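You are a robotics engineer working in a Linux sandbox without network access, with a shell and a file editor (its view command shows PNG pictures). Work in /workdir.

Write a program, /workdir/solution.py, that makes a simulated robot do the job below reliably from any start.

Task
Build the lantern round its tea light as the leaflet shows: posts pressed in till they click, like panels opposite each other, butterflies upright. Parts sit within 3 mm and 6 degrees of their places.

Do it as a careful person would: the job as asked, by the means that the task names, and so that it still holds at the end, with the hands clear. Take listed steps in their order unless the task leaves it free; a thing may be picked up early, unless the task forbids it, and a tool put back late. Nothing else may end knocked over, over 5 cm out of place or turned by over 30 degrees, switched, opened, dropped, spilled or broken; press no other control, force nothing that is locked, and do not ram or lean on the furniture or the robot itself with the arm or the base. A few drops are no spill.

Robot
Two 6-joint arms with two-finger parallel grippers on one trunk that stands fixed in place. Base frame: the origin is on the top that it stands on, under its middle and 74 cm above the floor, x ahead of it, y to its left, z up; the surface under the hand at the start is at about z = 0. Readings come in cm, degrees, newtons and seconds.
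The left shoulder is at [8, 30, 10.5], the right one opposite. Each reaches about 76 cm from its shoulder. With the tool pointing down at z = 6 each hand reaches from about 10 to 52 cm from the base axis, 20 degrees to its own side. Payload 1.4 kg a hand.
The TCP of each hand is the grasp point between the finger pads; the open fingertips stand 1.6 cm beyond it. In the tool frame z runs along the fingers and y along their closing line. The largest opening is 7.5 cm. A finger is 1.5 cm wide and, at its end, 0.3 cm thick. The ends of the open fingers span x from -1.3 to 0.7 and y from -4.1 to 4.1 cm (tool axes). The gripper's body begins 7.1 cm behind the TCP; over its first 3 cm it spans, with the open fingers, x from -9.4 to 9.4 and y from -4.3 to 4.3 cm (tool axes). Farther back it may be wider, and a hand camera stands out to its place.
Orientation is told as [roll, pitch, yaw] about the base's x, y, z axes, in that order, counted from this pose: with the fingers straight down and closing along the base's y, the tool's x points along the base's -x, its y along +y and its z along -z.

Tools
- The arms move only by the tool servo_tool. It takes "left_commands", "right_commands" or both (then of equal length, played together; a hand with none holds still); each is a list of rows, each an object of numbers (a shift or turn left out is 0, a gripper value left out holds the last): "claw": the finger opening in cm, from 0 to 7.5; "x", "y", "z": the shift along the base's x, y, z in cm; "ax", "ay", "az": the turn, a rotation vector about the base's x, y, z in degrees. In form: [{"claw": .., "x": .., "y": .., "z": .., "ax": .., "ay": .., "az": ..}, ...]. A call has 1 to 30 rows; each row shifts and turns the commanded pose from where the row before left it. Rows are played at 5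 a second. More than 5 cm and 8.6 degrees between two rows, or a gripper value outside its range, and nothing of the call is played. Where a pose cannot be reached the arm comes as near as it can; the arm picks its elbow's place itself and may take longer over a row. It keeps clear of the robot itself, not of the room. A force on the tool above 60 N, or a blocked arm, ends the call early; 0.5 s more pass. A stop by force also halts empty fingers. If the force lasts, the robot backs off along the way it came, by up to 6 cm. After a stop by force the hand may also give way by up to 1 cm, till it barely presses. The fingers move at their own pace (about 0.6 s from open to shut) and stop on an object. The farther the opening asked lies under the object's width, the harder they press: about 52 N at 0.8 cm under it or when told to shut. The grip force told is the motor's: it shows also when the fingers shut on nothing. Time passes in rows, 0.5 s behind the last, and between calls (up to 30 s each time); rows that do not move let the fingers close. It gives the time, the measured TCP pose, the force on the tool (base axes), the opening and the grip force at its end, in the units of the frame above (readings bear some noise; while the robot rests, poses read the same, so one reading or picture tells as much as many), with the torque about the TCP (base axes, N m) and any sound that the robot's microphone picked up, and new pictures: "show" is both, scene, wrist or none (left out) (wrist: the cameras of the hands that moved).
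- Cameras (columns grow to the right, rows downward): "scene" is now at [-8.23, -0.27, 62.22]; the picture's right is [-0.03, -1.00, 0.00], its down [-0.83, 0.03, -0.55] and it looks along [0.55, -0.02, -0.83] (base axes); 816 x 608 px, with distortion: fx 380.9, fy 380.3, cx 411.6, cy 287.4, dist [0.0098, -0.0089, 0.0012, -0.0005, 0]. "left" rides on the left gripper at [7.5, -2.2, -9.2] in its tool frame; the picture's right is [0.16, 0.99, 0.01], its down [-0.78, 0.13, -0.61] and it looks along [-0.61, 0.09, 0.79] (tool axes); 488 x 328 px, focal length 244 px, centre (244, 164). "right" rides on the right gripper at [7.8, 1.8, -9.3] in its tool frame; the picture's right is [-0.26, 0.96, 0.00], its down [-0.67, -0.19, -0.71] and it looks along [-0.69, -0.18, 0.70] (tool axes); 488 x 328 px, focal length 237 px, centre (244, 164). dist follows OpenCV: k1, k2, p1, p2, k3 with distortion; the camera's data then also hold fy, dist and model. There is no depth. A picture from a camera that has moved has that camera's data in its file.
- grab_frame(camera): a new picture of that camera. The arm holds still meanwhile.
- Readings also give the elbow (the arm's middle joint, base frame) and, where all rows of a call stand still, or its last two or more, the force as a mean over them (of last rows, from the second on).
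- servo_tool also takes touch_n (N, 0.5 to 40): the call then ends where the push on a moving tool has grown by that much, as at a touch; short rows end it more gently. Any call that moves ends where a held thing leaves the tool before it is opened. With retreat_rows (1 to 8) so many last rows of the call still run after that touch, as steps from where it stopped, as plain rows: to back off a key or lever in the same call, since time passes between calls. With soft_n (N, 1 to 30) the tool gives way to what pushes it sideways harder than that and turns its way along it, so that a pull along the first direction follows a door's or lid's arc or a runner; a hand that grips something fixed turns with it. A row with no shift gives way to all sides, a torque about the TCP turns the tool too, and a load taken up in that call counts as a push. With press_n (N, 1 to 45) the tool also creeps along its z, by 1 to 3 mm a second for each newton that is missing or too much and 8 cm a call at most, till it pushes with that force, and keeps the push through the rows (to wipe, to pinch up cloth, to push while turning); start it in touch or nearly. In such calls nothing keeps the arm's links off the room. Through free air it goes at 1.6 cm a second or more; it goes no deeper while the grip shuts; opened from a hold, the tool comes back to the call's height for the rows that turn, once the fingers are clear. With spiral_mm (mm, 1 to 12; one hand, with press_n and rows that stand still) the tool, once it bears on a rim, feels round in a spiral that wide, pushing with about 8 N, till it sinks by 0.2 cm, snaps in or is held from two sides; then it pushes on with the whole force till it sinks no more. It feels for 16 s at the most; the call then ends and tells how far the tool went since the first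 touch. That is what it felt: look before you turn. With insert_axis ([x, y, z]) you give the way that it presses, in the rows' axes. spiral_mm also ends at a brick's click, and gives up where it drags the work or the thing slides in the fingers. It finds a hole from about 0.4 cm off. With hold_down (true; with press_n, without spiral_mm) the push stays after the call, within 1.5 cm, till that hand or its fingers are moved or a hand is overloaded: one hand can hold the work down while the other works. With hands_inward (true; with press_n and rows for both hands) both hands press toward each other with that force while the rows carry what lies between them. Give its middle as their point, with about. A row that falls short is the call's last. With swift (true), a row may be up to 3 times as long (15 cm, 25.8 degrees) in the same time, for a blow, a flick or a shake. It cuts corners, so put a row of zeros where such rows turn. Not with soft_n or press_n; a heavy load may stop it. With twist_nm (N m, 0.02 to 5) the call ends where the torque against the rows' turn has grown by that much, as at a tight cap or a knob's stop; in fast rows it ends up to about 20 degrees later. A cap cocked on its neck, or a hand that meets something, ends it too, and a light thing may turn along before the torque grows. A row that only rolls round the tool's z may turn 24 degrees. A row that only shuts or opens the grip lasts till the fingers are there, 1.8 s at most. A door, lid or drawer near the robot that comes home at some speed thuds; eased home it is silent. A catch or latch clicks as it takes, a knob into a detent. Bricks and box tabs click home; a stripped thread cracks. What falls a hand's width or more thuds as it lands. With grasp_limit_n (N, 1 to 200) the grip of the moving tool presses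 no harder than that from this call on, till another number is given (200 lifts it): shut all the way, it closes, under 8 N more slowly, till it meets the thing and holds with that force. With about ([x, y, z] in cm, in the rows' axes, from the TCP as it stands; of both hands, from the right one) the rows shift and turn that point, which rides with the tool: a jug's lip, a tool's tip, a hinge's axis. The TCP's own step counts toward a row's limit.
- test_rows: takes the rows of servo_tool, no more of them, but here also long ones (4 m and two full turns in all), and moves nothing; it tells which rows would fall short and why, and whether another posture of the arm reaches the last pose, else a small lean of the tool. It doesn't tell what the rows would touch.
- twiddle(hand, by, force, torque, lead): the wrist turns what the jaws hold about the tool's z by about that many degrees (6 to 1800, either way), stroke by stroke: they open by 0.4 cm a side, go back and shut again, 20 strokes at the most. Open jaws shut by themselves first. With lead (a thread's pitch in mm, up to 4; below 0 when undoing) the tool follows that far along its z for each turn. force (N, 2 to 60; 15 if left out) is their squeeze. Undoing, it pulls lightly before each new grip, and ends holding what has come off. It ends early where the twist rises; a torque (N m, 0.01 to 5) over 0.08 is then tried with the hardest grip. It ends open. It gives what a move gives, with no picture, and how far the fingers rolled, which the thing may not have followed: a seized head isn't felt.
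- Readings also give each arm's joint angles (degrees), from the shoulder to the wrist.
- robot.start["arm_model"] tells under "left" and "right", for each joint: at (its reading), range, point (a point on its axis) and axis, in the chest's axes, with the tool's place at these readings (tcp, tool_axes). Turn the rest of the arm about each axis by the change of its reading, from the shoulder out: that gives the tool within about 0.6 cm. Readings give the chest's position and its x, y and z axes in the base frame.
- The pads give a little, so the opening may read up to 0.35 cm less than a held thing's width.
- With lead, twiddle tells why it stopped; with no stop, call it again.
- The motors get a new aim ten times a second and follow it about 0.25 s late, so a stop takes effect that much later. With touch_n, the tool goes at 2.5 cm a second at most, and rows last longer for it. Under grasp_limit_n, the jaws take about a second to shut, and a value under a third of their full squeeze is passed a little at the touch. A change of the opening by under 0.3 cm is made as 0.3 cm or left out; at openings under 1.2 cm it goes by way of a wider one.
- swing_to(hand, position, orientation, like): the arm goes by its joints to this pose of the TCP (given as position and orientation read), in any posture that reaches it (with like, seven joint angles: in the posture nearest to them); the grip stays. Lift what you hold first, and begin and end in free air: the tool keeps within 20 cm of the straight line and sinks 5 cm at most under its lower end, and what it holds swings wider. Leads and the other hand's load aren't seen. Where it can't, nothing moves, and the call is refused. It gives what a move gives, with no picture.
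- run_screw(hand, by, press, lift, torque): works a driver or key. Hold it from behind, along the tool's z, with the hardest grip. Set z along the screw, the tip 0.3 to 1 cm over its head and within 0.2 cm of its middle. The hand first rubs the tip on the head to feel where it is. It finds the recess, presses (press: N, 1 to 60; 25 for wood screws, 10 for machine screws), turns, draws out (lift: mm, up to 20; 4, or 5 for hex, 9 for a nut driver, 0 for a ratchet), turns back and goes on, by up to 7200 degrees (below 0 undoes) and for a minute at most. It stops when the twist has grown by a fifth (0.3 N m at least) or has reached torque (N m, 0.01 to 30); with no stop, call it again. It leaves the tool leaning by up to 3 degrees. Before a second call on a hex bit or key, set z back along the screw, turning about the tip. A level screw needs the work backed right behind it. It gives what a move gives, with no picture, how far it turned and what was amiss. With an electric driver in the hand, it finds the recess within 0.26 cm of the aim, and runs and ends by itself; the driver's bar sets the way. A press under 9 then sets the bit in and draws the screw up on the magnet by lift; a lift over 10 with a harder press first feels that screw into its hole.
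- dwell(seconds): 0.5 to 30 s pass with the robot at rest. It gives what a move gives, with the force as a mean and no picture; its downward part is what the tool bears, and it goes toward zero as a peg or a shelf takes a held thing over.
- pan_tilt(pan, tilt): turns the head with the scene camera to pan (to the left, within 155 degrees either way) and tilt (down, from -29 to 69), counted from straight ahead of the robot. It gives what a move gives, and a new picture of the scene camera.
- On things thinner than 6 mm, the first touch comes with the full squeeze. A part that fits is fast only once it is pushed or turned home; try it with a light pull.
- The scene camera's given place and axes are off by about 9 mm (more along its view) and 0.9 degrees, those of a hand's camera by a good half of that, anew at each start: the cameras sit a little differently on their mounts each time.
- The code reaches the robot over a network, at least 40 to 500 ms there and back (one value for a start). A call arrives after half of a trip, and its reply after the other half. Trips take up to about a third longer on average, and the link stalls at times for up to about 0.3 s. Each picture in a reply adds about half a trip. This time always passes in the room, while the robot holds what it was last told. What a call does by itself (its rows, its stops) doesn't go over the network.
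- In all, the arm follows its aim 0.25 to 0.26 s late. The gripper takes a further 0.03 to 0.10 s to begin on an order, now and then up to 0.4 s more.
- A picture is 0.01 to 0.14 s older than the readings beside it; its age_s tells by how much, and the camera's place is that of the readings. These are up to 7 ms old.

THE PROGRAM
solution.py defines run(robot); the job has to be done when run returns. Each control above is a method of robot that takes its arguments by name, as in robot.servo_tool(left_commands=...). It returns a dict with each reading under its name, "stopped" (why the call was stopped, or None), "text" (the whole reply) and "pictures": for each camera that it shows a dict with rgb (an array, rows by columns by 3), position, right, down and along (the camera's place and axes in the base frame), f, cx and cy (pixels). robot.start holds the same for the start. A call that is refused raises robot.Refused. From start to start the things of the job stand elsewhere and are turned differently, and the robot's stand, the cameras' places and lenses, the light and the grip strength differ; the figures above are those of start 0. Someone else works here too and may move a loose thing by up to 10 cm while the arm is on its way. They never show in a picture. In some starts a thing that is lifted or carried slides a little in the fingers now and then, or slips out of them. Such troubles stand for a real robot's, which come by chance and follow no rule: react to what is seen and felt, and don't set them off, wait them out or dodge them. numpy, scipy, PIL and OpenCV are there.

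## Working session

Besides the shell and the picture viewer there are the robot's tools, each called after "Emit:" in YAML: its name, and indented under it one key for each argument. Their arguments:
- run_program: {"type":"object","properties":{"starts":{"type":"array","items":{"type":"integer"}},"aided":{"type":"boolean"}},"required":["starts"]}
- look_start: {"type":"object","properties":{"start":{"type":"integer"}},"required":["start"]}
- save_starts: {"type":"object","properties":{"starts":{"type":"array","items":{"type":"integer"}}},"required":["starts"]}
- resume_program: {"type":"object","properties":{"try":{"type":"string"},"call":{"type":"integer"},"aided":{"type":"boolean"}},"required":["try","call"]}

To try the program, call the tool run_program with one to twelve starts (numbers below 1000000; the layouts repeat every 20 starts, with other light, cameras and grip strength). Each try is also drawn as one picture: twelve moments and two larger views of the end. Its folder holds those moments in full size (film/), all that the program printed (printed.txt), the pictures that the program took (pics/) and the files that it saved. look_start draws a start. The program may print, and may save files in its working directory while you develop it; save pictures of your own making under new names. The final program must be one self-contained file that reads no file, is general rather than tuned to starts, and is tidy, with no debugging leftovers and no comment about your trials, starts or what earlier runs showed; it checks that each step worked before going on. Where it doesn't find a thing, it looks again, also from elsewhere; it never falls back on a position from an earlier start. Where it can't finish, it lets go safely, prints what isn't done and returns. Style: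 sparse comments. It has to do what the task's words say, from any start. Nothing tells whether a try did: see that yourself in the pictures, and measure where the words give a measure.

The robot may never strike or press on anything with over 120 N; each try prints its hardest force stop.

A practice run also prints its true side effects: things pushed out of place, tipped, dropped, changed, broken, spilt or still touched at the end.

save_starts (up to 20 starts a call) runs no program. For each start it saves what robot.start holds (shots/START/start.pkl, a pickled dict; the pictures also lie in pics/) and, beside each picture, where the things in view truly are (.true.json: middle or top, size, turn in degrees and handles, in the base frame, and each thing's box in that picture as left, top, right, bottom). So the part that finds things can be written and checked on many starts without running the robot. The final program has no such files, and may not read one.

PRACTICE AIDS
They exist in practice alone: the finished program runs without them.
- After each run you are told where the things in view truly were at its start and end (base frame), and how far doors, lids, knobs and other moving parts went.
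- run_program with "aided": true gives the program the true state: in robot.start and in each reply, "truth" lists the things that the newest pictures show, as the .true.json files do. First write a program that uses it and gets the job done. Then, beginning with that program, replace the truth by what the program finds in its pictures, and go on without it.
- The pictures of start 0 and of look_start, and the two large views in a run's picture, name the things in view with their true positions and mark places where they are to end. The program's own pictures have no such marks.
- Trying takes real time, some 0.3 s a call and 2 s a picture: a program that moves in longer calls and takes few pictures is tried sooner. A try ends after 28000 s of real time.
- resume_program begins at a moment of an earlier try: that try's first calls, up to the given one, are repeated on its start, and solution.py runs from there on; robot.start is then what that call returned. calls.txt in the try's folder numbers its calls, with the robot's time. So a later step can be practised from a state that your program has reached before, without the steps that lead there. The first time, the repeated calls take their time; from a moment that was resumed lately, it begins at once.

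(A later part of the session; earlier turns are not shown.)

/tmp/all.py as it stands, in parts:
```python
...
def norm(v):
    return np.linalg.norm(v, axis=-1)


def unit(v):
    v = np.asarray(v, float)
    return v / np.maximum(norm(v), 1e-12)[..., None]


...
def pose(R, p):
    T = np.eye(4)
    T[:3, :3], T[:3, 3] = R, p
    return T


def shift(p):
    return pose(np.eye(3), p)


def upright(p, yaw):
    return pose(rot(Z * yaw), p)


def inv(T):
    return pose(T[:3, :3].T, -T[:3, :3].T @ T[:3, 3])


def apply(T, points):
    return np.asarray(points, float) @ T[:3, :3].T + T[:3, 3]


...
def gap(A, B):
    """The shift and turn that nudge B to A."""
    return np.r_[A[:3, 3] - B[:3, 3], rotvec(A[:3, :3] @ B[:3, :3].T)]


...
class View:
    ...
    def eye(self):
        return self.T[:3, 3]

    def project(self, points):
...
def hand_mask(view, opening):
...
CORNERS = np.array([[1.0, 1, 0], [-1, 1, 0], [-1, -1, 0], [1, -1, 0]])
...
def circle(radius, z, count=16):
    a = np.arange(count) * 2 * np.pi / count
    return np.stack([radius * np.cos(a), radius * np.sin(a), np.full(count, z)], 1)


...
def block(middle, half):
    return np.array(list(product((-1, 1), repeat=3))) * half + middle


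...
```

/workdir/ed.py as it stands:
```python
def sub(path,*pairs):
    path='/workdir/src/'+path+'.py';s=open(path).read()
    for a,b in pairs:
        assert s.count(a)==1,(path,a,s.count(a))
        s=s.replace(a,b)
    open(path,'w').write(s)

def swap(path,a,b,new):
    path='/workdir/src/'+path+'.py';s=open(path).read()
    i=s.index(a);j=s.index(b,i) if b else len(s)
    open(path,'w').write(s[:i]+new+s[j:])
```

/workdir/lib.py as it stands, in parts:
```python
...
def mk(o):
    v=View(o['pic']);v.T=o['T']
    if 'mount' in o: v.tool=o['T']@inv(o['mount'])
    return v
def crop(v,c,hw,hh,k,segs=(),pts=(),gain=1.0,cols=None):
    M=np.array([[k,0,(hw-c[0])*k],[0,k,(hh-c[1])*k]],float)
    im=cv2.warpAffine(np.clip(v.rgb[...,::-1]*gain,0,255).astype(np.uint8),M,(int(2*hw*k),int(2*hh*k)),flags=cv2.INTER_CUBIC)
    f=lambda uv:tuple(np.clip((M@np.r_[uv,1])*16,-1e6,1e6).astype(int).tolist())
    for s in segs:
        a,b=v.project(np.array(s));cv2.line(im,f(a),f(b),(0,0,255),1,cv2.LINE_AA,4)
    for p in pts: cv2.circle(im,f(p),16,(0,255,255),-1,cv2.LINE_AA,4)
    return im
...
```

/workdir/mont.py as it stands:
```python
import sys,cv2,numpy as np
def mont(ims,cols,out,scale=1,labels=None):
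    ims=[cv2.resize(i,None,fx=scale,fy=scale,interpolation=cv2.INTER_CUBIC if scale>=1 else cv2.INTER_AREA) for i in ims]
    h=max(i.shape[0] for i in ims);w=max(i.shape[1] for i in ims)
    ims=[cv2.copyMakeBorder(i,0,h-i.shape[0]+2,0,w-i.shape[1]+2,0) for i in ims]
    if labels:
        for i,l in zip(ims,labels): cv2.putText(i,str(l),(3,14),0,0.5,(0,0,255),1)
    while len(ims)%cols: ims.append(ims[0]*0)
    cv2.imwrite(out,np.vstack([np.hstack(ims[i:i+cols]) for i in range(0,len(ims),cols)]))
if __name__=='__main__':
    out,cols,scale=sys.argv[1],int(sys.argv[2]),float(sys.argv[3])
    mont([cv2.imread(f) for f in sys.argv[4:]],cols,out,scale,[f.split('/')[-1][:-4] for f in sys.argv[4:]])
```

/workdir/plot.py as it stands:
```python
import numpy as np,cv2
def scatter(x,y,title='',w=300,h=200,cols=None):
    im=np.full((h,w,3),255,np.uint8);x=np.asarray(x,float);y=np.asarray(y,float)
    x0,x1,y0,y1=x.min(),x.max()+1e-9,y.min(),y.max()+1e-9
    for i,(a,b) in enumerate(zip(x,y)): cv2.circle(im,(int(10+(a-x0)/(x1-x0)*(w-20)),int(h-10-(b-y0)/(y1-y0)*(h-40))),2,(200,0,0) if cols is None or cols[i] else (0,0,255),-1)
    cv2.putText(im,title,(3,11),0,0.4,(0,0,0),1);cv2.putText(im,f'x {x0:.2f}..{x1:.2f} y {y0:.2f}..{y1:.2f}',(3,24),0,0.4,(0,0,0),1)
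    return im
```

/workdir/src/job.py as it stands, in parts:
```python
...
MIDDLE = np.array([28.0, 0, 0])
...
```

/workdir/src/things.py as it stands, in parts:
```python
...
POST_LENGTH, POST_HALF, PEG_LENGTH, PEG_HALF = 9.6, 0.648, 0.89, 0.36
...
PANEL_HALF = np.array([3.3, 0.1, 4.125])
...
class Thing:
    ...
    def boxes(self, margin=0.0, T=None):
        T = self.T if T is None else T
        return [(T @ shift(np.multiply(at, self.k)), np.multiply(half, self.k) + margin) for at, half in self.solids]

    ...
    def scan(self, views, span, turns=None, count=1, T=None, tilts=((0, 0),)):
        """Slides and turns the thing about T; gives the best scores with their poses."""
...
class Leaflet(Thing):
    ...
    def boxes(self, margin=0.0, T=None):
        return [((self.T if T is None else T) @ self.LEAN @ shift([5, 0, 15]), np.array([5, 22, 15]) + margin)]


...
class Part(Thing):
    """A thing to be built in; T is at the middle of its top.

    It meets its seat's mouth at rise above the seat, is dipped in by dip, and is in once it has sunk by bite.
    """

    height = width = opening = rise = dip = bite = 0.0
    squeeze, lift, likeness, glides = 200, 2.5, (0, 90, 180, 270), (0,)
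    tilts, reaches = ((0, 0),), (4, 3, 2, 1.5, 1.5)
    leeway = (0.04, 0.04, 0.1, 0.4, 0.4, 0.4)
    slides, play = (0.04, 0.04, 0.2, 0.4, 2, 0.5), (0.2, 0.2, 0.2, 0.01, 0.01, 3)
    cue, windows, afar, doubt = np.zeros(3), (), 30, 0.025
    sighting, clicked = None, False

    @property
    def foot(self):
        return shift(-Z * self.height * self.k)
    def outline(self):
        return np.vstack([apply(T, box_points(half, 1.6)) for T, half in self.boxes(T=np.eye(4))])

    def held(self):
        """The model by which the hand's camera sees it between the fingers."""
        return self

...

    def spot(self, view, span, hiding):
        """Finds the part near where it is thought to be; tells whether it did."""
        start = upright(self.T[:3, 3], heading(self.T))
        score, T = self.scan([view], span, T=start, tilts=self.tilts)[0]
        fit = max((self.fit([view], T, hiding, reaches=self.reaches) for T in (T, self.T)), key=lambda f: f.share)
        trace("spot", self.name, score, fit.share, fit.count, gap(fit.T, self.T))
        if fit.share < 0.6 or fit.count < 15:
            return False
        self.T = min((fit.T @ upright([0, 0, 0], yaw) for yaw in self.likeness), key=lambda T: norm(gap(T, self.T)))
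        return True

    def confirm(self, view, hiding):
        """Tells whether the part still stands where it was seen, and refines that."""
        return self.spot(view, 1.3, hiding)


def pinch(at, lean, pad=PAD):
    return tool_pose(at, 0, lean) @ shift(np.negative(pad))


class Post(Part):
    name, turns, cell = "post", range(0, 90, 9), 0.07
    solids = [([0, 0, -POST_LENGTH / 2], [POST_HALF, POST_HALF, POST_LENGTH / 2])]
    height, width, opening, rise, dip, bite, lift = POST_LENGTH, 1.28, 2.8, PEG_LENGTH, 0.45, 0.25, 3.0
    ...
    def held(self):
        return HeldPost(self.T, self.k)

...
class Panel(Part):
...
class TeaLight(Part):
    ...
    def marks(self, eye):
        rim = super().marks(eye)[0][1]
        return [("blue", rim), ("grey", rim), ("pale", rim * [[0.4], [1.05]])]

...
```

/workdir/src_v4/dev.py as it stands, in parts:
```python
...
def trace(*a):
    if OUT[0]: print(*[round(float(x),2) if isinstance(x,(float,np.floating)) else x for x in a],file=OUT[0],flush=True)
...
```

Emit:
run_program:
  starts: [0,1,2,3,4,5]
  aided: true

```text
start 0: the program ran to its end; ended at 308 s after 148 calls; force stops 0; side effects: ln panel was dropped, not set down; picture: runs/019_start0/film.png
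truly, at the start (base frame, cm): square lantern base middle [24.5, -2.5, 0.9], turned -96.0 degrees; teal butterfly panel middle [23.9, 19.4, 5.1], turned -92.0 degrees; purple flower panel middle [27.9, 19.3, 5.1], turned -92.0 degrees; teal butterfly panel middle [32.1, 19.2, 5.1], turned -92.0 degrees; purple flower panel middle [36.1, 19.0, 5.1], turned -92.0 degrees; white wax tea light middle [24.7, -16.5, 1.8], turned 24.0 degrees; lantern roof middle [31.1, -28.0, 3.7], turned -120.0 degrees; grooved post middle [23.6, 12.6, 5.1], turned 153.0 degrees; grooved post middle [27.6, 12.4, 5.1], turned 121.0 degrees; grooved post middle [31.6, 12.3, 5.1], turned -52.0 degrees; grooved post middle [35.7, 12.2, 5.1], turned -61.0 degrees; roof board middle [28.1, -21.5, 0.5], turned -102.0 degrees; panel rack middle [29.8, 16.9, 1.1], turned -92.0 degrees; lantern leaflet middle [57.0, -8.5, 13.1], turned -94.0 degrees; pink napkin middle [27.9, -54.4, 1.5], its own corners [[23.9, -57.2, 0.0], [19.1, -50.8, 0.0], [25.0, -43.2, 0.0], [38.3, -63.8, 0.0]], 32% lying open
truly, at the end (base frame, cm): square lantern base middle [24.5, -2.5, 0.9], turned -96.0 degrees; teal butterfly panel middle [26.1, 19.4, 5.4], turned -92.0 degrees; purple flower panel middle [28.2, 19.3, 5.1], turned -92.0 degrees; teal butterfly panel middle [31.5, 19.2, 5.1], turned -92.0 degrees; purple flower panel middle [33.3, 17.5, 4.7], turned -92.0 degrees; white wax tea light middle [24.4, -3.9, 2.6], turned 40.0 degrees; lantern roof middle [31.5, -21.3, 3.7], turned -54.0 degrees; grooved post middle [23.6, 12.6, 5.1], turned 153.0 degrees; grooved post middle [23.6, 7.5, 0.6], turned 51.0 degrees; grooved post middle [23.7, 10.8, 1.7], turned -103.0 degrees; grooved post middle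 [35.7, 12.2, 5.1], turned -60.0 degrees; pink napkin middle [27.9, -54.4, 1.5], its own corners [[23.9, -57.2, 0.0], [19.1, -50.8, 0.0], [25.0, -43.2, 0.0], [38.3, -63.8, 0.0]], 32% lying open; roof board middle [28.1, -21.5, 0.5], turned -102.0 degrees; panel rack middle [29.8, 16.9, 1.1], turned -92.0 degrees

start 1: the program ran to its end; ended at 321 s after 160 calls; force stops 0; side effects: none; picture: runs/019_start1/film.png
truly, at the start (base frame, cm): square lantern base middle [20.6, -10.6, 0.5], turned -15.0 degrees; teal butterfly panel middle [11.7, 13.4, 4.7], turned -78.0 degrees; purple flower panel middle [15.7, 14.2, 4.7], turned -78.0 degrees; teal butterfly panel middle [19.6, 15.0, 4.7], turned -78.0 degrees; purple flower panel middle [23.5, 15.8, 4.7], turned -78.0 degrees; white wax tea light middle [22.8, -21.6, 1.3], turned 20.0 degrees; lantern roof middle [33.3, -29.6, 3.2], turned -41.0 degrees; grooved post middle [12.9, 6.6, 4.7], turned -64.0 degrees; grooved post middle [16.8, 7.4, 4.7], turned 140.0 degrees; grooved post middle [20.8, 8.3, 4.7], turned -144.0 degrees; grooved post middle [24.7, 9.1, 4.7], turned 130.0 degrees; roof board middle [27.5, -26.1, 0.1], turned -85.0 degrees; lantern leaflet middle [47.2, -4.5, 11.9], turned -72.0 degrees; panel rack middle [17.9, 12.3, 0.7], turned -78.0 degrees; pink napkin middle [37.7, -57.1, 1.1], its own corners [[34.7, -61.0, -0.4], [28.2, -56.2, -0.4], [31.6, -47.2, -0.4], [50.4, -63.1, -0.4]], 32% lying open
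truly, at the end (base frame, cm): square lantern base middle [20.6, -10.6, 0.5], turned -15.0 degrees; teal butterfly panel middle [17.3, -2.5, 0.6], turned 153.0 degrees; purple flower panel middle [15.7, 14.2, 4.7], turned -78.0 degrees; teal butterfly panel middle [19.6, 15.0, 4.7], turned -78.0 degrees; purple flower panel middle [23.6, 15.9, 4.7], turned -78.0 degrees; white wax tea light middle [22.7, -17.1, 1.3], turned 20.0 degrees; lantern roof middle [29.7, -27.4, 3.3], turned 17.0 degrees; grooved post middle [12.9, 6.6, 4.7], turned -64.0 degrees; grooved post middle [13.1, -24.6, 0.2], turned -138.0 degrees; grooved post middle [28.8, 3.2, 0.2], turned -99.0 degrees; grooved post middle [24.7, 9.1, 4.7], turned 130.0 degrees; roof board middle [27.5, -26.1, 0.1], turned -85.0 degrees; pink napkin middle [37.7, -57.1, 1.1], its own corners [[34.7, -61.0, -0.4], [28.2, -56.2, -0.4], [31.6, -47.2, -0.4], [50.4, -63.1, -0.4]], 32% lying open; panel rack middle [17.9, 12.3, 0.7], turned -78.0 degrees

start 2: the program ran to its end; ended at 354 s after 158 calls; force stops 0; side effects: ln roof was dropped, not set down; picture: runs/019_start2/film.png
truly, at the start (base frame, cm): square lantern base middle [28.0, -1.0, 0.9], turned 39.0 degrees; teal butterfly panel middle [27.4, 18.2, 5.0], turned -91.0 degrees; purple flower panel middle [23.3, 18.3, 5.0], turned -91.0 degrees; teal butterfly panel middle [31.2, 18.1, 5.0], turned -91.0 degrees; purple flower panel middle [35.1, 18.0, 5.0], turned -91.0 degrees; white wax tea light middle [25.4, -19.1, 1.7], turned 39.0 degrees; lantern roof middle [37.3, -16.7, 3.3], turned 100.0 degrees; grooved post middle [23.1, 11.5, 5.0], turned -94.0 degrees; grooved post middle [27.1, 11.4, 5.0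], turned -59.0 degrees; grooved post middle [31.0, 11.3, 5.0], turned -107.0 degrees; grooved post middle [35.0, 11.2, 5.0], turned -66.0 degrees; roof board middle [29.5, -22.5, 0.4], turned -87.0 degrees; panel rack middle [29.1, 15.9, 1.0], turned -91.0 degrees; lantern leaflet middle [52.9, 6.1, 12.6], turned -88.0 degrees; pink napkin middle [33.1, -55.3, 1.5], its own corners [[29.3, -58.4, 0.0], [24.0, -52.4, 0.0], [29.2, -44.3, 0.0], [44.2, -63.8, 0.0]], 32% lying open
truly, at the end (base frame, cm): square lantern base middle [28.0, -1.0, 0.9], turned 39.0 degrees; teal butterfly panel middle [26.9, 18.2, 5.0], turned -91.0 degrees; purple flower panel middle [23.2, 18.3, 5.0], turned -91.0 degrees; teal butterfly panel middle [32.4, -7.1, 1.6], turned -90.0 degrees; purple flower panel middle [30.8, 17.3, 2.6], turned -91.0 degrees; white wax tea light middle [27.8, -5.0, 2.1], turned 69.0 degrees; lantern roof middle [32.9, -18.8, 3.6], turned 122.0 degrees; grooved post middle [23.1, 11.5, 5.0], turned -94.0 degrees; grooved post middle [25.3, 16.4, 1.6], turned -9.0 degrees; grooved post middle [38.4, 4.7, 0.6], turned 103.0 degrees; grooved post middle [35.0, 11.2, 5.0], turned -66.0 degrees; pink napkin middle [33.1, -55.3, 1.5], its own corners [[29.3, -58.4, 0.0], [24.0, -52.4, 0.0], [29.2, -44.3, 0.0], [44.2, -63.8, 0.0]], 32% lying open; roof board middle [29.5, -22.5, 0.4], turned -87.0 degrees; panel rack middle [29.2, 15.9, 1.0], turned -91.0 degrees

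start 3: the program ran to its end; ended at 295 s after 138 calls; force stops 0; side effects: ln post was dropped, not set down; picture: runs/019_start3/film.png
truly, at the start (base frame, cm): square lantern base middle [22.8, -1.1, 0.4], turned 16.0 degrees; teal butterfly panel middle [18.6, 18.3, 4.6], turned -78.0 degrees; purple flower panel middle [22.6, 19.1, 4.6], turned -78.0 degrees; teal butterfly panel middle [26.5, 19.9, 4.6], turned -78.0 degrees; purple flower panel middle [30.5, 20.7, 4.6], turned -78.0 degrees; white wax tea light middle [38.5, -26.0, 1.2], turned 57.0 degrees; lantern roof middle [35.7, -16.4, 3.1], turned 5.0 degrees; grooved post middle [19.8, 11.4, 4.6], turned -148.0 degrees; grooved post middle [23.7, 12.3, 4.6], turned -155.0 degrees; grooved post middle [27.7, 13.1, 4.6], turned 179.0 degrees; grooved post middle [31.7, 13.9, 4.6], turned 11.0 degrees; roof board middle [31.8, -22.4, -0.1], turned -80.0 degrees; panel rack middle [24.8, 17.2, 0.5], turned -78.0 degrees; pink napkin middle [44.2, -53.1, 1.0], its own corners [[41.1, -56.9, -0.5], [34.7, -52.1, -0.5], [38.2, -43.2, -0.5], [56.8, -59.1, -0.5]], 32% lying open; lantern leaflet middle [56.1, -4.5, 12.3], turned -82.0 degrees
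truly, at the end (base frame, cm): square lantern base middle [22.8, -1.1, 0.4], turned 16.0 degrees; teal butterfly panel middle [20.6, 18.6, 4.8], turned -79.0 degrees; purple flower panel middle [22.7, 19.1, 4.6], turned -79.0 degrees; teal butterfly panel middle [26.7, 19.9, 4.6], turned -79.0 degrees; purple flower panel middle [30.6, 20.7, 4.6], turned -79.0 degrees; white wax tea light middle [23.1, 0.3, 2.1], turned 112.0 degrees; lantern roof middle [34.4, -15.8, 3.1], turned 21.0 degrees; grooved post middle [12.2, 16.5, 0.1], turned -166.0 degrees; grooved post middle [16.3, 9.5, 0.9], turned -169.0 degrees; grooved post middle [22.2, 6.1, 4.2], turned 133.0 degrees; grooved post middle [31.7, 13.9, 4.6], turned 10.0 degrees; pink napkin middle [44.2, -53.1, 1.0], its own corners [[41.1, -56.9, -0.5], [34.7, -52.1, -0.5], [38.2, -43.2, -0.5], [56.8, -59.1, -0.5]], 32% lying open; roof board middle [31.8, -22.4, -0.1], turned -80.0 degrees; panel rack middle [24.8, 17.2, 0.5], turned -79.0 degrees

start 4: the program ran to its end; ended at 283 s after 135 calls; force stops 0; side effects: none; picture: runs/019_start4/film.png
truly, at the start (base frame, cm): square lantern base middle [25.4, 0.4, 0.1], turned 99.0 degrees; teal butterfly panel middle [28.0, 20.4, 4.3], turned -113.0 degrees; purple flower panel middle [31.7, 18.9, 4.3], turned -113.0 degrees; teal butterfly panel middle [35.4, 17.3, 4.3], turned -113.0 degrees; purple flower panel middle [39.1, 15.8, 4.3], turned -113.0 degrees; white wax tea light middle [21.9, -18.1, 1.0], turned 58.0 degrees; lantern roof middle [33.6, -14.8, 2.6], turned 121.0 degrees; grooved post middle [25.1, 14.1, 4.3], turned 115.0 degrees; grooved post middle [28.9, 12.6, 4.3], turned 72.0 degrees; grooved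 post middle [32.6, 11.0, 4.3], turned -178.0 degrees; grooved post middle [36.3, 9.5, 4.3], turned -19.0 degrees; panel rack middle [32.5, 16.0, 0.3], turned -113.0 degrees; roof board middle [26.7, -20.3, -0.3], turned -91.0 degrees; lantern leaflet middle [55.0, -4.3, 12.1], turned -104.0 degrees; pink napkin middle [22.0, -53.2, 0.7], its own corners [[17.8, -55.5, -0.8], [13.7, -48.6, -0.8], [20.4, -41.7, -0.8], [31.4, -63.7, -0.8]], 32% lying open
truly, at the end (base frame, cm): square lantern base middle [25.4, 0.4, 0.1], turned 99.0 degrees; teal butterfly panel middle [28.2, 20.6, 4.5], turned -112.0 degrees; purple flower panel middle [31.7, 18.8, 4.3], turned -113.0 degrees; teal butterfly panel middle [22.5, 9.9, -0.1], turned -10.0 degrees; purple flower panel middle [36.5, 16.7, 1.5], turned -116.0 degrees; white wax tea light middle [29.0, -2.0, 1.3], turned 74.0 degrees; lantern roof middle [30.3, -16.7, 2.9], turned 131.0 degrees; grooved post middle [26.1, 15.6, 4.0], turned 67.0 degrees; grooved post middle [27.8, 11.9, 5.0], turned 67.0 degrees; grooved post middle [33.3, 6.4, -0.2], turned 59.0 degrees; grooved post middle [36.3, 9.5, 4.3], turned -19.0 degrees; pink napkin middle [22.0, -53.2, 0.7], its own corners [[17.8, -55.5, -0.8], [13.7, -48.6, -0.8], [20.4, -41.7, -0.8], [31.4, -63.7, -0.8]], 32% lying open; roof board middle [26.6, -20.4, -0.3], turned -91.0 degrees; panel rack middle [32.5, 16.0, 0.3], turned -113.0 degrees

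start 5: the program ran to its end; ended at 299 s after 155 calls; force stops 0; side effects: none; picture: runs/019_start5/film.png
truly, at the start (base frame, cm): square lantern base middle [20.5, -12.8, 0.3], turned 77.0 degrees; teal butterfly panel middle [22.1, 12.8, 4.4], turned -99.0 degrees; purple flower panel middle [25.9, 12.2, 4.4], turned -99.0 degrees; teal butterfly panel middle [29.6, 11.6, 4.4], turned -99.0 degrees; purple flower panel middle [33.4, 11.0, 4.4], turned -99.0 degrees; white wax tea light middle [14.5, -29.9, 1.3], turned -19.0 degrees; lantern roof middle [26.3, -34.0, 3.2], turned 91.0 degrees; grooved post middle [21.1, 6.2, 4.4], turned 178.0 degrees; grooved post middle [24.9, 5.6, 4.4], turned -12.0 degrees; grooved post middle [28.7, 5.0, 4.4], turned -161.0 degrees; grooved post middle [32.6, 4.4, 4.4], turned -116.0 degrees; roof board middle [22.1, -29.5, 0.0], turned -97.0 degrees; lantern leaflet middle [51.9, -9.6, 12.6], turned -95.0 degrees; panel rack middle [27.5, 9.7, 0.5], turned -99.0 degrees; pink napkin middle [20.7, -61.1, 1.0], its own corners [[16.5, -63.6, -0.5], [12.2, -56.8, -0.5], [18.7, -49.7, -0.5], [30.3, -71.3, -0.5]], 32% lying open
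truly, at the end (base frame, cm): square lantern base middle [20.5, -12.8, 0.3], turned 77.0 degrees; teal butterfly panel middle [22.1, 12.8, 4.4], turned -99.0 degrees; purple flower panel middle [19.2, -0.6, -0.3], turned 19.0 degrees; teal butterfly panel middle [20.0, 0.0, -0.5], turned -115.0 degrees; purple flower panel middle [33.4, 11.0, 4.4], turned -99.0 degrees; white wax tea light middle [21.3, -25.4, 1.3], turned 26.0 degrees; lantern roof middle [28.0, -34.0, 3.1], turned 100.0 degrees; grooved post middle [21.1, 6.2, 4.4], turned 178.0 degrees; grooved post middle [29.1, -5.8, 0.1], turned -86.0 degrees; grooved post middle [28.4, -1.8, 0.8], turned -108.0 degrees; grooved post middle [32.6, 4.4, 4.4], turned -116.0 degrees; roof board middle [22.1, -29.5, 0.0], turned -97.0 degrees; pink napkin middle [20.7, -61.1, 1.0], its own corners [[16.5, -63.6, -0.5], [12.2, -56.8, -0.5], [18.7, -49.7, -0.5], [30.3, -71.3, -0.5]], 32% lying open; panel rack middle [27.5, 9.7, 0.5], turned -99.0 degrees; lantern leaflet middle [51.9, -9.6, 12.6], turned -95.0 degrees
```

```bash
cd /workdir && grep -h "^FELL\|^TROU\|Error" runs/019_*/out.txt | sed -E 's/ +/ /g;s/array//' | sort -s -k2,2 | cut -c6-120; python3 - <<'E'
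from lib import *
ims=[]
for r in sorted(glob.glob('runs/019_*')):
    L=pickle.load(open(r+'/log.pkl','rb'));v=mk([o for o in L if 'q' not in o][-1]);ims.append(crop(v,(415,325),150,95,1.5))
cv2.imwrite('v/a.png',np.vstack([np.hstack(ims[:3]),np.hstack(ims[3:])]))
E
```

```text
LE a pose is out of the left arm's reach
LE a pose is out of the right arm's reach
LE a pose is out of the left arm's reach
LE a pose is out of the left arm's reach
LE a pose is out of the left arm's reach
LE a pose is out of the left arm's reach
LE a pose is out of the right arm's reach
lantern roof [ 30.45 -19.56 8.38] [([31.5, -21.3, 3.7], 0, ([1. , 6.4]))]
lantern roof [ 29.25 -27.49 7.09] [([29.7, -27.4, 3.3], 0, ([1.1, 6.4]))]
lantern roof [ 32.69 -18.89 8.72] [([32.9, -18.8, 3.6], 0, ([1.1, 6.3]))]
lantern roof [ 33.05 -16.14 5.28] [([34.4, -15.8, 3.1], 0, ([1. , 6.4]))]
lantern roof [ 32.1 -14.26 8.68] [([30.3, -16.7, 2.9], 0, ([1.1, 6.5]))]
lantern roof [ 28. -33.14 5.71] [([28.0, -34.0, 3.1], 7, ([0.3, 7.1]))]
light [22.94 -2.78 5.74] [([24.4, -3.9, 2.6], 0, ([1.9, 3.4]))]
light [ 22.37 -16.13 4.78] [([22.7, -17.1, 1.3], 47, ([-0.6, 4.2]))]
light [29.8 -5.78 6.87] [([29.7, -4.9, 2.1], 0, ([1.4, 2.9]))]
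light [21.79 0.23 5.57] [([23.1, 0.3, 2.1], 0, ([1.9, 3.4]))]
light [29.09 0.84 7.89] [([29.0, -2.0, 1.3], 0, ([1.5, 3. ]))]
light [ 21.87 -25.24 5.68] [([21.3, -25.4, 1.3], 0, ([1.2, 2.7]))]
post [26.16 13.35 5.45] [([23.5, 7.5, 0.6], 90, ([0. , 1.3]))]
post [26.35 10.66 7.38] [([23.7, 10.8, 1.7], 90, ([1. , 2.4]))]
post [ 18.13 -11.79 10.39] [([13.1, -24.6, 0.2], 90, ([0. , 1.4]))]
post [20.66 -0.79 8.88] [([28.8, 3.2, 0.2], 90, ([0. , 1.4]))]
post [26.97 9.57 4.55] [([27.0, 10.5, 5.7], 0, ([ 1.1, 10.5]))]
post [28.73 7.48 7.05] [([38.4, 4.7, 0.6], 90, ([0. , 1.3]))]
post [21.14 5.95 10.7 ] [([12.2, 16.5, 0.1], 90, ([0. , 1.4])), ([16.3, 9.5, 0.9], 99, array([0., 3.])), ([22.2, 6.
post [28.61 13.99 4.19] [([27.8, 11.9, 5.0], 0, ([ 1.1, 10.7]))]
post [29.05 10.64 7.35] [([33.3, 6.4, -0.2], 90, ([0. , 1.4]))]
post [ 19.39 -13.3 12.45] [([29.1, -5.8, 0.1], 90, ([0. , 1.3])), ([28.2, -1.7, 0.8], 99, array([0. , 2.8]))]
purple [24.29 15.85 4.99] []
purple [32.24 15.65 7.67] [([30.8, 17.3, 2.6], 68, ([1.1, 4.3]))]
purple [24.29 0.84 10.66] [([19.2, -0.6, -0.3], 90, ([0.2, 0.4]))]
teal [22.43 21.22 8.84] [([26.1, 19.4, 5.4], 34, ([1.9, 8.8]))]
teal [27.95 7.42 14.59] [([32.4, -7.1, 1.6], 66, ([0. , 3.4]))]
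teal [25.84 -2.21 13.29] [([20.0, 0.0, -0.5], 90, ([0. , 0.2]))]
LE the fingers did not close on the purple panel
```

View /workdir/v/a.png

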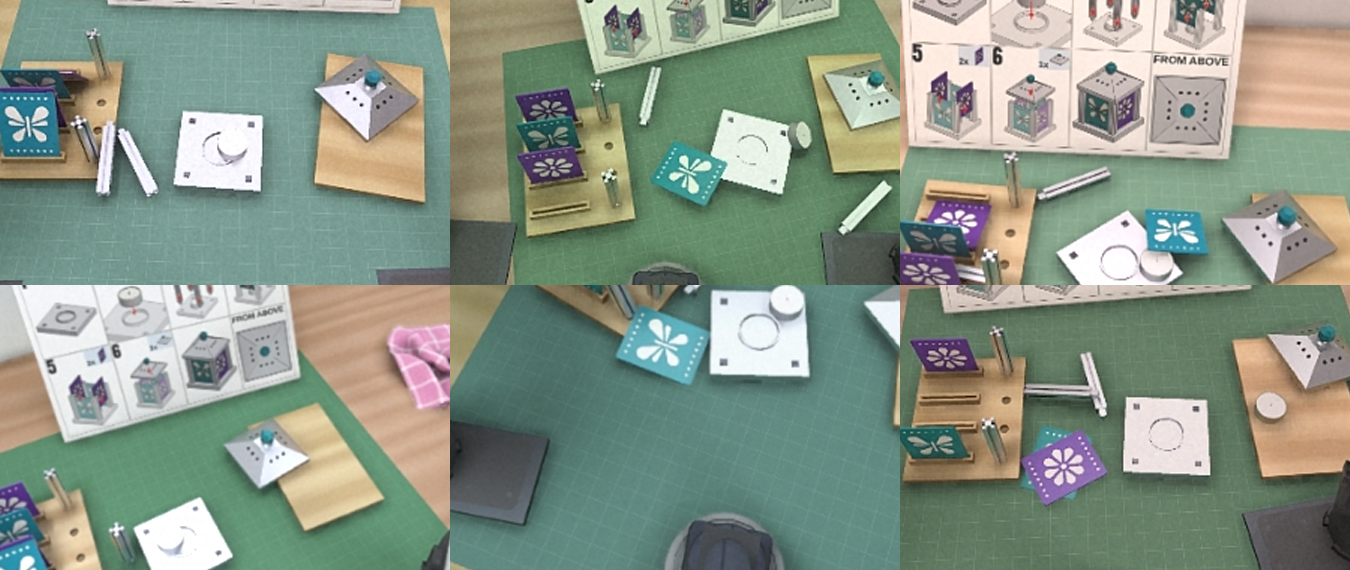

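```bash
cd /workdir && cat > dl.py <<'E'
from lib import *
def mkv(o):
    v=mk(o)
    if 'q' in o: T,tool=v.T,v.tool;v.T,v.tool=o['mount'],np.eye(4);v.hand=hand_mask(v,o['open']);v.T,v.tool=T,tool
    return v
def drops(key,pat='019'):
    for r in sorted(glob.glob(f'runs/{pat}_*')):
        L=pickle.load(open(r+'/log.pkl','rb'));z0=[t for o in L for t in o.get('truth') or [] if t['name'].endswith('base')][0]
        for i,t in pickle.load(open(r+'/drops.pkl','rb')):
            if key in t['name'] and i+2<len(L):
                lan=[x for x in L[i]['things'] if x[0]=='Lantern'][0]
                yield r[14:]+':%d'%i,L[i:i+3],t,np.array(t['centre'])-np.r_[z0['centre'][:2],z0['foot_top_z'][0]]+lan[2][:3,3],lan[3]
E
python3 - <<'E'
from dl import *
ims=[]
for key,n,h in (('light',6,45),('post',6,75)):
  for name,O,t,c,k in list(drops(key))[:n]:
    v=mk(O[1]);ims.append(cv2.resize(crop(v,v.project(c),h,h,3),(230,230),interpolation=cv2.INTER_AREA))
cv2.imwrite('v/a.png',np.vstack([np.hstack(ims[:6]),np.hstack(ims[6:])]))
E
```

```text
(no output)
```

View /workdir/v/a.png

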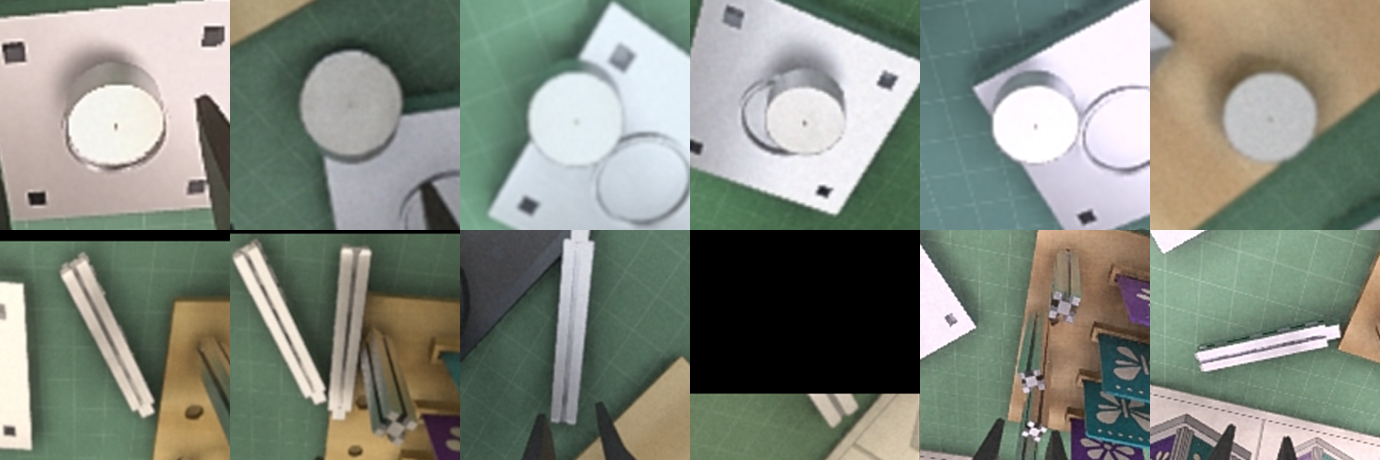

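```bash
cd /workdir && cat > e1.py <<'E'
from ed import *
swap('things','    def spot(self','def pinch(','''    def spot(self, view, span, hiding):
        """Finds the part near where it is thought to be; tells whether it did."""
        score, T = self.scan([view], span, tilts=self.tilts)[0]
        starts = [T @ upright([0, 0, 0], yaw) for yaw in self.lookalikes] + [self.T]
        fit = max((self.fit([view], T, hiding, reaches=self.reaches) for T in starts), key=lambda f: f.share)
        trace("spot", self.name, score, fit.share, fit.count, gap(fit.T, self.T))
        if fit.share < 0.6 or fit.count < 15:
            return False
        self.T = min((fit.T @ upright([0, 0, 0], yaw) for yaw in self.likeness), key=lambda T: norm(gap(T, self.T)))
        return True

    def confirm(self, view, hiding):
        """Tells whether the part is still where it was seen; with that earlier view, its height is measured too."""
        if not self.spot(view, 1.3, hiding):
            return False
        if self.sighting:
            fit = self.fit([self.sighting, view], None, hiding, (0.5, 0.5, 0.6, *self.spread[3:]), self.reaches)
            trace("stereo", fit.share, fit.k, gap(fit.T, self.T))
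            self.T = fit.T if fit.share > 0.65 else self.T
        return True


''')
swap('things','''    def confirm(self, view, hiding):
        if not super().confirm''','''    def held(self):
        return Shaded''','')
sub('things',('tilts, reaches = ((0, 0),), (4, 3, 2, 1.5, 1.5)','tilts, lookalikes, reaches = ((0, 0),), (0,), (4, 3, 2, 1.5, 1.5)'),
('''        return [("blue", rim), ("grey", rim), ("pale", rim * [[0.4], [1.05]])]''',
'''        wall = [[0.5 * p * [1, 1, 0], p] for p in circle(1.8, -0.8) if unit(p[:2]) @ unit(eye[:2]) > 0.3]
        return [("blue", rim), ("grey", rim[::2]), ("pale", np.vstack([rim * [[0.4], [1.05]], wall, wall]))]'''))
open('src/things.py','a').write('''
class Lying(Part):
    """A part that has fallen over; z is normal to its upper face, and x points to its top."""

    turns, cell, likeness, lookalikes = range(0, 180, 6), 0.25, (0,), (0, 180)
    spread, reaches = (0.6, 0.6, 0.8, 10, 10, 6), (8, 6, 4, 3, 2, 1.5)

    def __init__(self, part):
        super().__init__(upright(part.T[:3, 3], 0), part.k)
        self.part, self.name = part, "fallen " + part.name

    @property
    def standing(self):
        """The part's own frame in this one."""
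        return pose(self.AXES, np.array([self.part.height / 2, 0, -self.height / 2]) * self.k)

    def grips(self):
        return [(abs(lean) / 12 + abs(x + 2) / 2, upright([x, 0, -self.height], yaw) @ pinch([0, 0, 0], lean, 1.6 * Z))
                for lean in (-20, -10, 0, 10, 20, 30) for x in (-1.4, -2, -2.9) for yaw in (0, 180)]


class LyingPost(Lying):
    solids = [(-Z * POST_HALF, [POST_LENGTH / 2, POST_HALF, POST_HALF])]
    height, width, opening, likely = 2 * POST_HALF, Post.width, 2.8, 0.42
    tilts, spread = [(0, 0), (12, 0), (-12, 0), (0, 12), (0, -12)], (0.6, 0.6, 0.8, 2, 8, 6)
    AXES = np.array([-Z, Y, X]).T

    def edges(self, eye):
        end, neck = POST_LENGTH / 2, PEG_LENGTH - POST_LENGTH / 2
        face = outline([[neck, -POST_HALF, 0], [end, -POST_HALF, 0], [end, POST_HALF, 0], [neck, POST_HALF, 0]])[:3]
        peg = outline([[neck, PEG_HALF, 0], [-end, PEG_HALF, 0], [-end, -PEG_HALF, 0], [neck, -PEG_HALF, 0]])[:3]
        return [("blue", np.vstack([face, face[1:2], face[1:2]] + [peg + Z * (PEG_HALF - POST_HALF)] * 3))]

    def marks(self, eye):
        sides = [[[x, 0.4 * s, 0], [x, 1.3 * s, -0.6]] for x in np.linspace(-4, 4, 6) for s in (1, -1)]
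        ends = [[[4.3 * s, y, 0], [5.6 * s, y, -0.6]] for y in (-0.3, 0.3) for s in (1, -1)]
        return [(feature, np.array(sides + ends)) for feature in ("blue", "grey")]


class LyingPanel(Lying):
    solids = [(-Z * 0.1, PANEL_HALF[[2, 0, 1]])]
    height, width, opening, likely, squeeze = 0.2, 2 * PANEL_HALF[0], 7.5, 0.4, 15
    tilts = [(a, b) for a in range(-51, 52, 17) for b in range(-51, 52, 17) if a * a + b * b < 3000]
    AXES = np.array([Y, Z, X]).T
    DOTS = np.array([[x, 0.78 * n, 0] for x in (3.3, -3.3) for n in range(-3, 4)])

    def edges(self, eye):
        white = [outline(circle(0.17, 0, 4) + dot) for dot in self.DOTS]
        if self.part.colour == "teal":
            white += [outline(circle(radius, 0) + [x, y, 0])[:8] * [1, s, 1]
                      for x, y, radius in ((1.55, 1.72, 0.8), (-1.5, 1.36, 0.6)) for s in (1, -1)]
        return [(self.part.colour, outline(CORNERS * PANEL_HALF[[2, 0, 1]])), ("pale", np.vstack(white))]

    def marks(self, eye):
        rim = np.array([[3.7, y, 0] for y in (-2.4, 0, 2.4)] + [[x, 2.9, 0] for x in (-3, -1, 1, 3)])
        rim = np.stack([rim, rim + np.array([X] * 3 + [Y] * 4)], 1)
        motif = np.array([[[2.7, 2.6 * s, 0], [1.45, 1.45 * s, 0]] for s in (1, -1)])
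        marks = [(self.part.colour, np.vstack([rim, -rim, motif, -motif]))]
        dots = np.stack([self.DOTS, self.DOTS * [0.86, 1, 1]], 1)
        return marks + [("pale", dots[::2])] * int(norm(eye) < 28)

''')
E
python3 e1.py; cat > t39.py <<'E'
from dl import *
import lib
key=sys.argv[1];ims=[]
def things(o):
    out=[]
    for c,n,T,k,w in o['things']: out.append(globals()[c](T,k,*([n.split()[0]] if c=='Panel' else [])))
    return out
for name,O,t,c,k in drops(key):
    v=mkv(O[0]);th=things(O[0])
    m={'post':lambda:LyingPost(Post(np.eye(4),k)),'panel':lambda:LyingPanel(Panel(np.eye(4),k,t['name'].split()[0])),'light':lambda:TeaLight(np.eye(4),k)}[key]()
    for x in th:
        if isinstance(x,(Part,Leaflet)):
            for T,h in x.boxes(0.15): cv2.fillConvexPoly(v.hand,cv2.convexHull(v.project(apply(T,block(0,h))).round().astype(np.int32)),1)
    t0=time.time();F=m.scan([v],38,count=4,T=shift(MIDDLE+Z*(m.height+1)));t1=time.time()
    o=f"{name} tilt {t['tilt']} z {c[2]:.1f} "+' '.join(f'{s:.2f}/{norm((T[:3,3]-c)[:2]):.0f}' for s,T in F)
    m.T=min((T for s,T in F),key=lambda T:norm(T[:3,3]-c))
    if norm(m.T[:3,3]-c)>4: m.T=shift([*c[:2]+1,m.height+1]);o+=' MISSED'
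    hid=[b for x in th if isinstance(x,Part) for b in x.boxes(.05)];a,b=mkv(O[1]),mkv(O[2]);S=[];lib.trace=lambda *x:S.append(x)
    ok=m.spot(a,3,hid);t2=time.time();e1=apply(m.T,-Z*m.height/2)-c;m.sighting=a;ok2=m.confirm(b,hid)
    print(o,ok,ok2,[round(float(s[3 if s[0]=='spot' else 1]),2) for s in S],e1,apply(m.T,-Z*m.height/2)-c,'tilt %.0f'%np.degrees(np.arccos(m.T[2,0])),'%.1f %.1fs'%(t1-t0,t2-t1))
    ims.append(cv2.resize(crop(b,b.project(c),70,70,3,[e[:2] for f,E in m.edges(apply(inv(m.T),b.eye)) for e in apply(m.T,E*k)]),(240,240),interpolation=cv2.INTER_AREA))
ims+=[ims[0]*0]*10;cv2.imwrite(f'v/{key}.png',np.vstack([np.hstack(ims[:5]),np.hstack(ims[5:10])][:1+(len(ims)>15)]))
E
for k in post panel light; do python3 t39.py $k; done; python3 -c "
import cv2,numpy as np;cv2.imwrite('v/a.png',np.vstack([cv2.imread(f'v/{k}.png') for k in ('post','panel')]))"
```

```text
0:23 tilt 90 z 0.6 0.66/1 0.45/10 0.44/6 0.43/14 True True [0.91, 0.92, 0.84] [-0.24  0.02  0.65] [0.08 0.04 0.05] tilt 91 0.3 0.2s
0:29 tilt 90 z 1.7 0.64/4 0.57/0 0.45/14 0.43/17 True True [0.94, 0.83, 0.88] [-0.17 -0.01  0.16] [-0.03 -0.12 -0.01] tilt 88 0.2 0.1s
1:22 tilt 90 z 0.7 0.63/1 0.49/16 0.44/20 0.44/4 True True [0.94, 0.92, 0.93] [-0.8   0.62  1.11] [-0.81  0.68  1.33] tilt 92 0.2 0.1s
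1:28 tilt 90 z 0.7 0.68/0 0.64/32 0.48/18 0.44/12 False True [0.81, 0.95, 0.96] [ 0.01 -0.49  0.95] [-0.03 -0.36  0.7 ] tilt 87 0.2 0.2s
2:22 tilt 0 z 5.8 0.49/15 0.46/9 0.40/10 0.38/15 MISSED False False [0.41, 0.42] [ 1.    1.   -4.15] [ 1.    1.   -4.15] tilt 90 0.2 0.1s
2:28 tilt 90 z 0.7 0.63/1 0.48/16 0.46/14 0.40/8 True True [0.97, 0.96, 0.94] [-0.14  0.06  0.25] [-0.09  0.22 -0.07] tilt 90 0.2 0.2s
3:25 tilt 90 z 0.7 0.73/0 0.66/8 0.50/19 0.49/16 True True [0.93, 0.93, 0.99] [0.07 0.26 1.03] [ 0.41  0.3  -0.02] tilt 90 0.2 0.1s
4:22 tilt 0 z 5.9 0.48/14 0.46/16 0.45/8 0.41/11 MISSED False False [0.29, 0.22] [ 1.    1.   -4.25] [ 1.    1.   -4.25] tilt 90 0.2 0.2s
4:28 tilt 90 z 0.7 0.64/1 0.48/14 0.46/13 0.45/9 True True [0.95, 0.95, 0.89] [-0.55  0.06  0.62] [-0.24  0.23 -0.03] tilt 91 0.2 0.2s
5:21 tilt 90 z 0.7 0.65/1 0.63/4 0.46/14 0.45/8 True True [0.92, 0.88, 0.87] [ 0.15 -0.24  0.33] [-0.01 -0.12 -0.04] tilt 92 0.2 0.2s
0:35 tilt 34 z 5.4 0.46/28 0.41/2 0.40/4 0.39/27 MISSED True True [0.92, 0.96, 0.93] [ 0.16  0.05 -0.3 ] [ 0.07 -0.02 -0.07] tilt 35 0.1 0.6s
2:34 tilt 66 z 1.7 0.56/0 0.42/5 0.41/51 0.39/12 True True [0.93, 0.95, 0.93] [-0.01  0.02 -0.09] [-0.02  0.01 -0.07] tilt 67 0.1 0.7s
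2:40 tilt 68 z 2.7 0.38/1 0.37/26 0.26/46 0.26/22 False True [0.52, 0.97, 0.86] [ 0.2   0.67 -1.6 ] [-0.16  0.01 -0.14] tilt 69 0.1 0.7s
5:27 tilt 90 z 0.1 0.74/0 0.45/5 0.41/6 0.38/40 False True [0.45, 0.94, 0.74] [-0.21  0.18  1.  ] [-0.02  0.05  0.45] tilt 91 0.1 0.7s
5:39 tilt 90 z 0.3 0.79/0 0.35/5 0.32/3 0.31/4 True True [0.98, 0.98, 0.98] [ 0.2  -0.03  0.07] [ 0.19  0.01 -0.05] tilt 89 0.1 0.7s
0:13 tilt 0 z 2.6 0.51/41 0.50/5 0.49/33 0.48/6 MISSED True True [0.89, 0.91, 0.95] [ 0.06  0.33 -0.42] [ 0.03 -0.05  0.07] tilt 90 0.1 0.0s
1:16 tilt 47 z 1.8 0.62/1 0.53/8 0.49/21 0.47/53 False False [0.5, 0.28] [-0.59 -0.59 -0.05] [-0.59 -0.59 -0.05] tilt 90 0.1 0.0s
2:12 tilt 0 z 2.2 0.68/0 0.52/8 0.48/44 0.48/36 True True [0.94, 0.93, 0.97] [ 0.04  0.09 -0.37] [ 0.01 -0.   -0.13] tilt 90 0.1 0.0s
3:12 tilt 0 z 2.7 0.51/19 0.51/5 0.51/37 0.49/37 MISSED False True [0.3, 0.67, 0.77] [ 1.    1.   -0.95] [-0.02  0.05 -0.11] tilt 90 0.1 0.0s
4:12 tilt 0 z 2.2 0.75/0 0.51/5 0.50/10 0.48/8 True True [0.93, 0.88, 0.94] [ 0.11  0.28 -0.29] [ 0.07  0.14 -0.03] tilt 90 0.1 0.0s
5:12 tilt 0 z 1.9 0.76/0 0.51/12 0.47/8 0.46/17 True True [0.93, 0.94, 0.97] [-0.18  0.02 -0.03] [-0.19  0.02 -0.03] tilt 90 0.1 0.0s
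```

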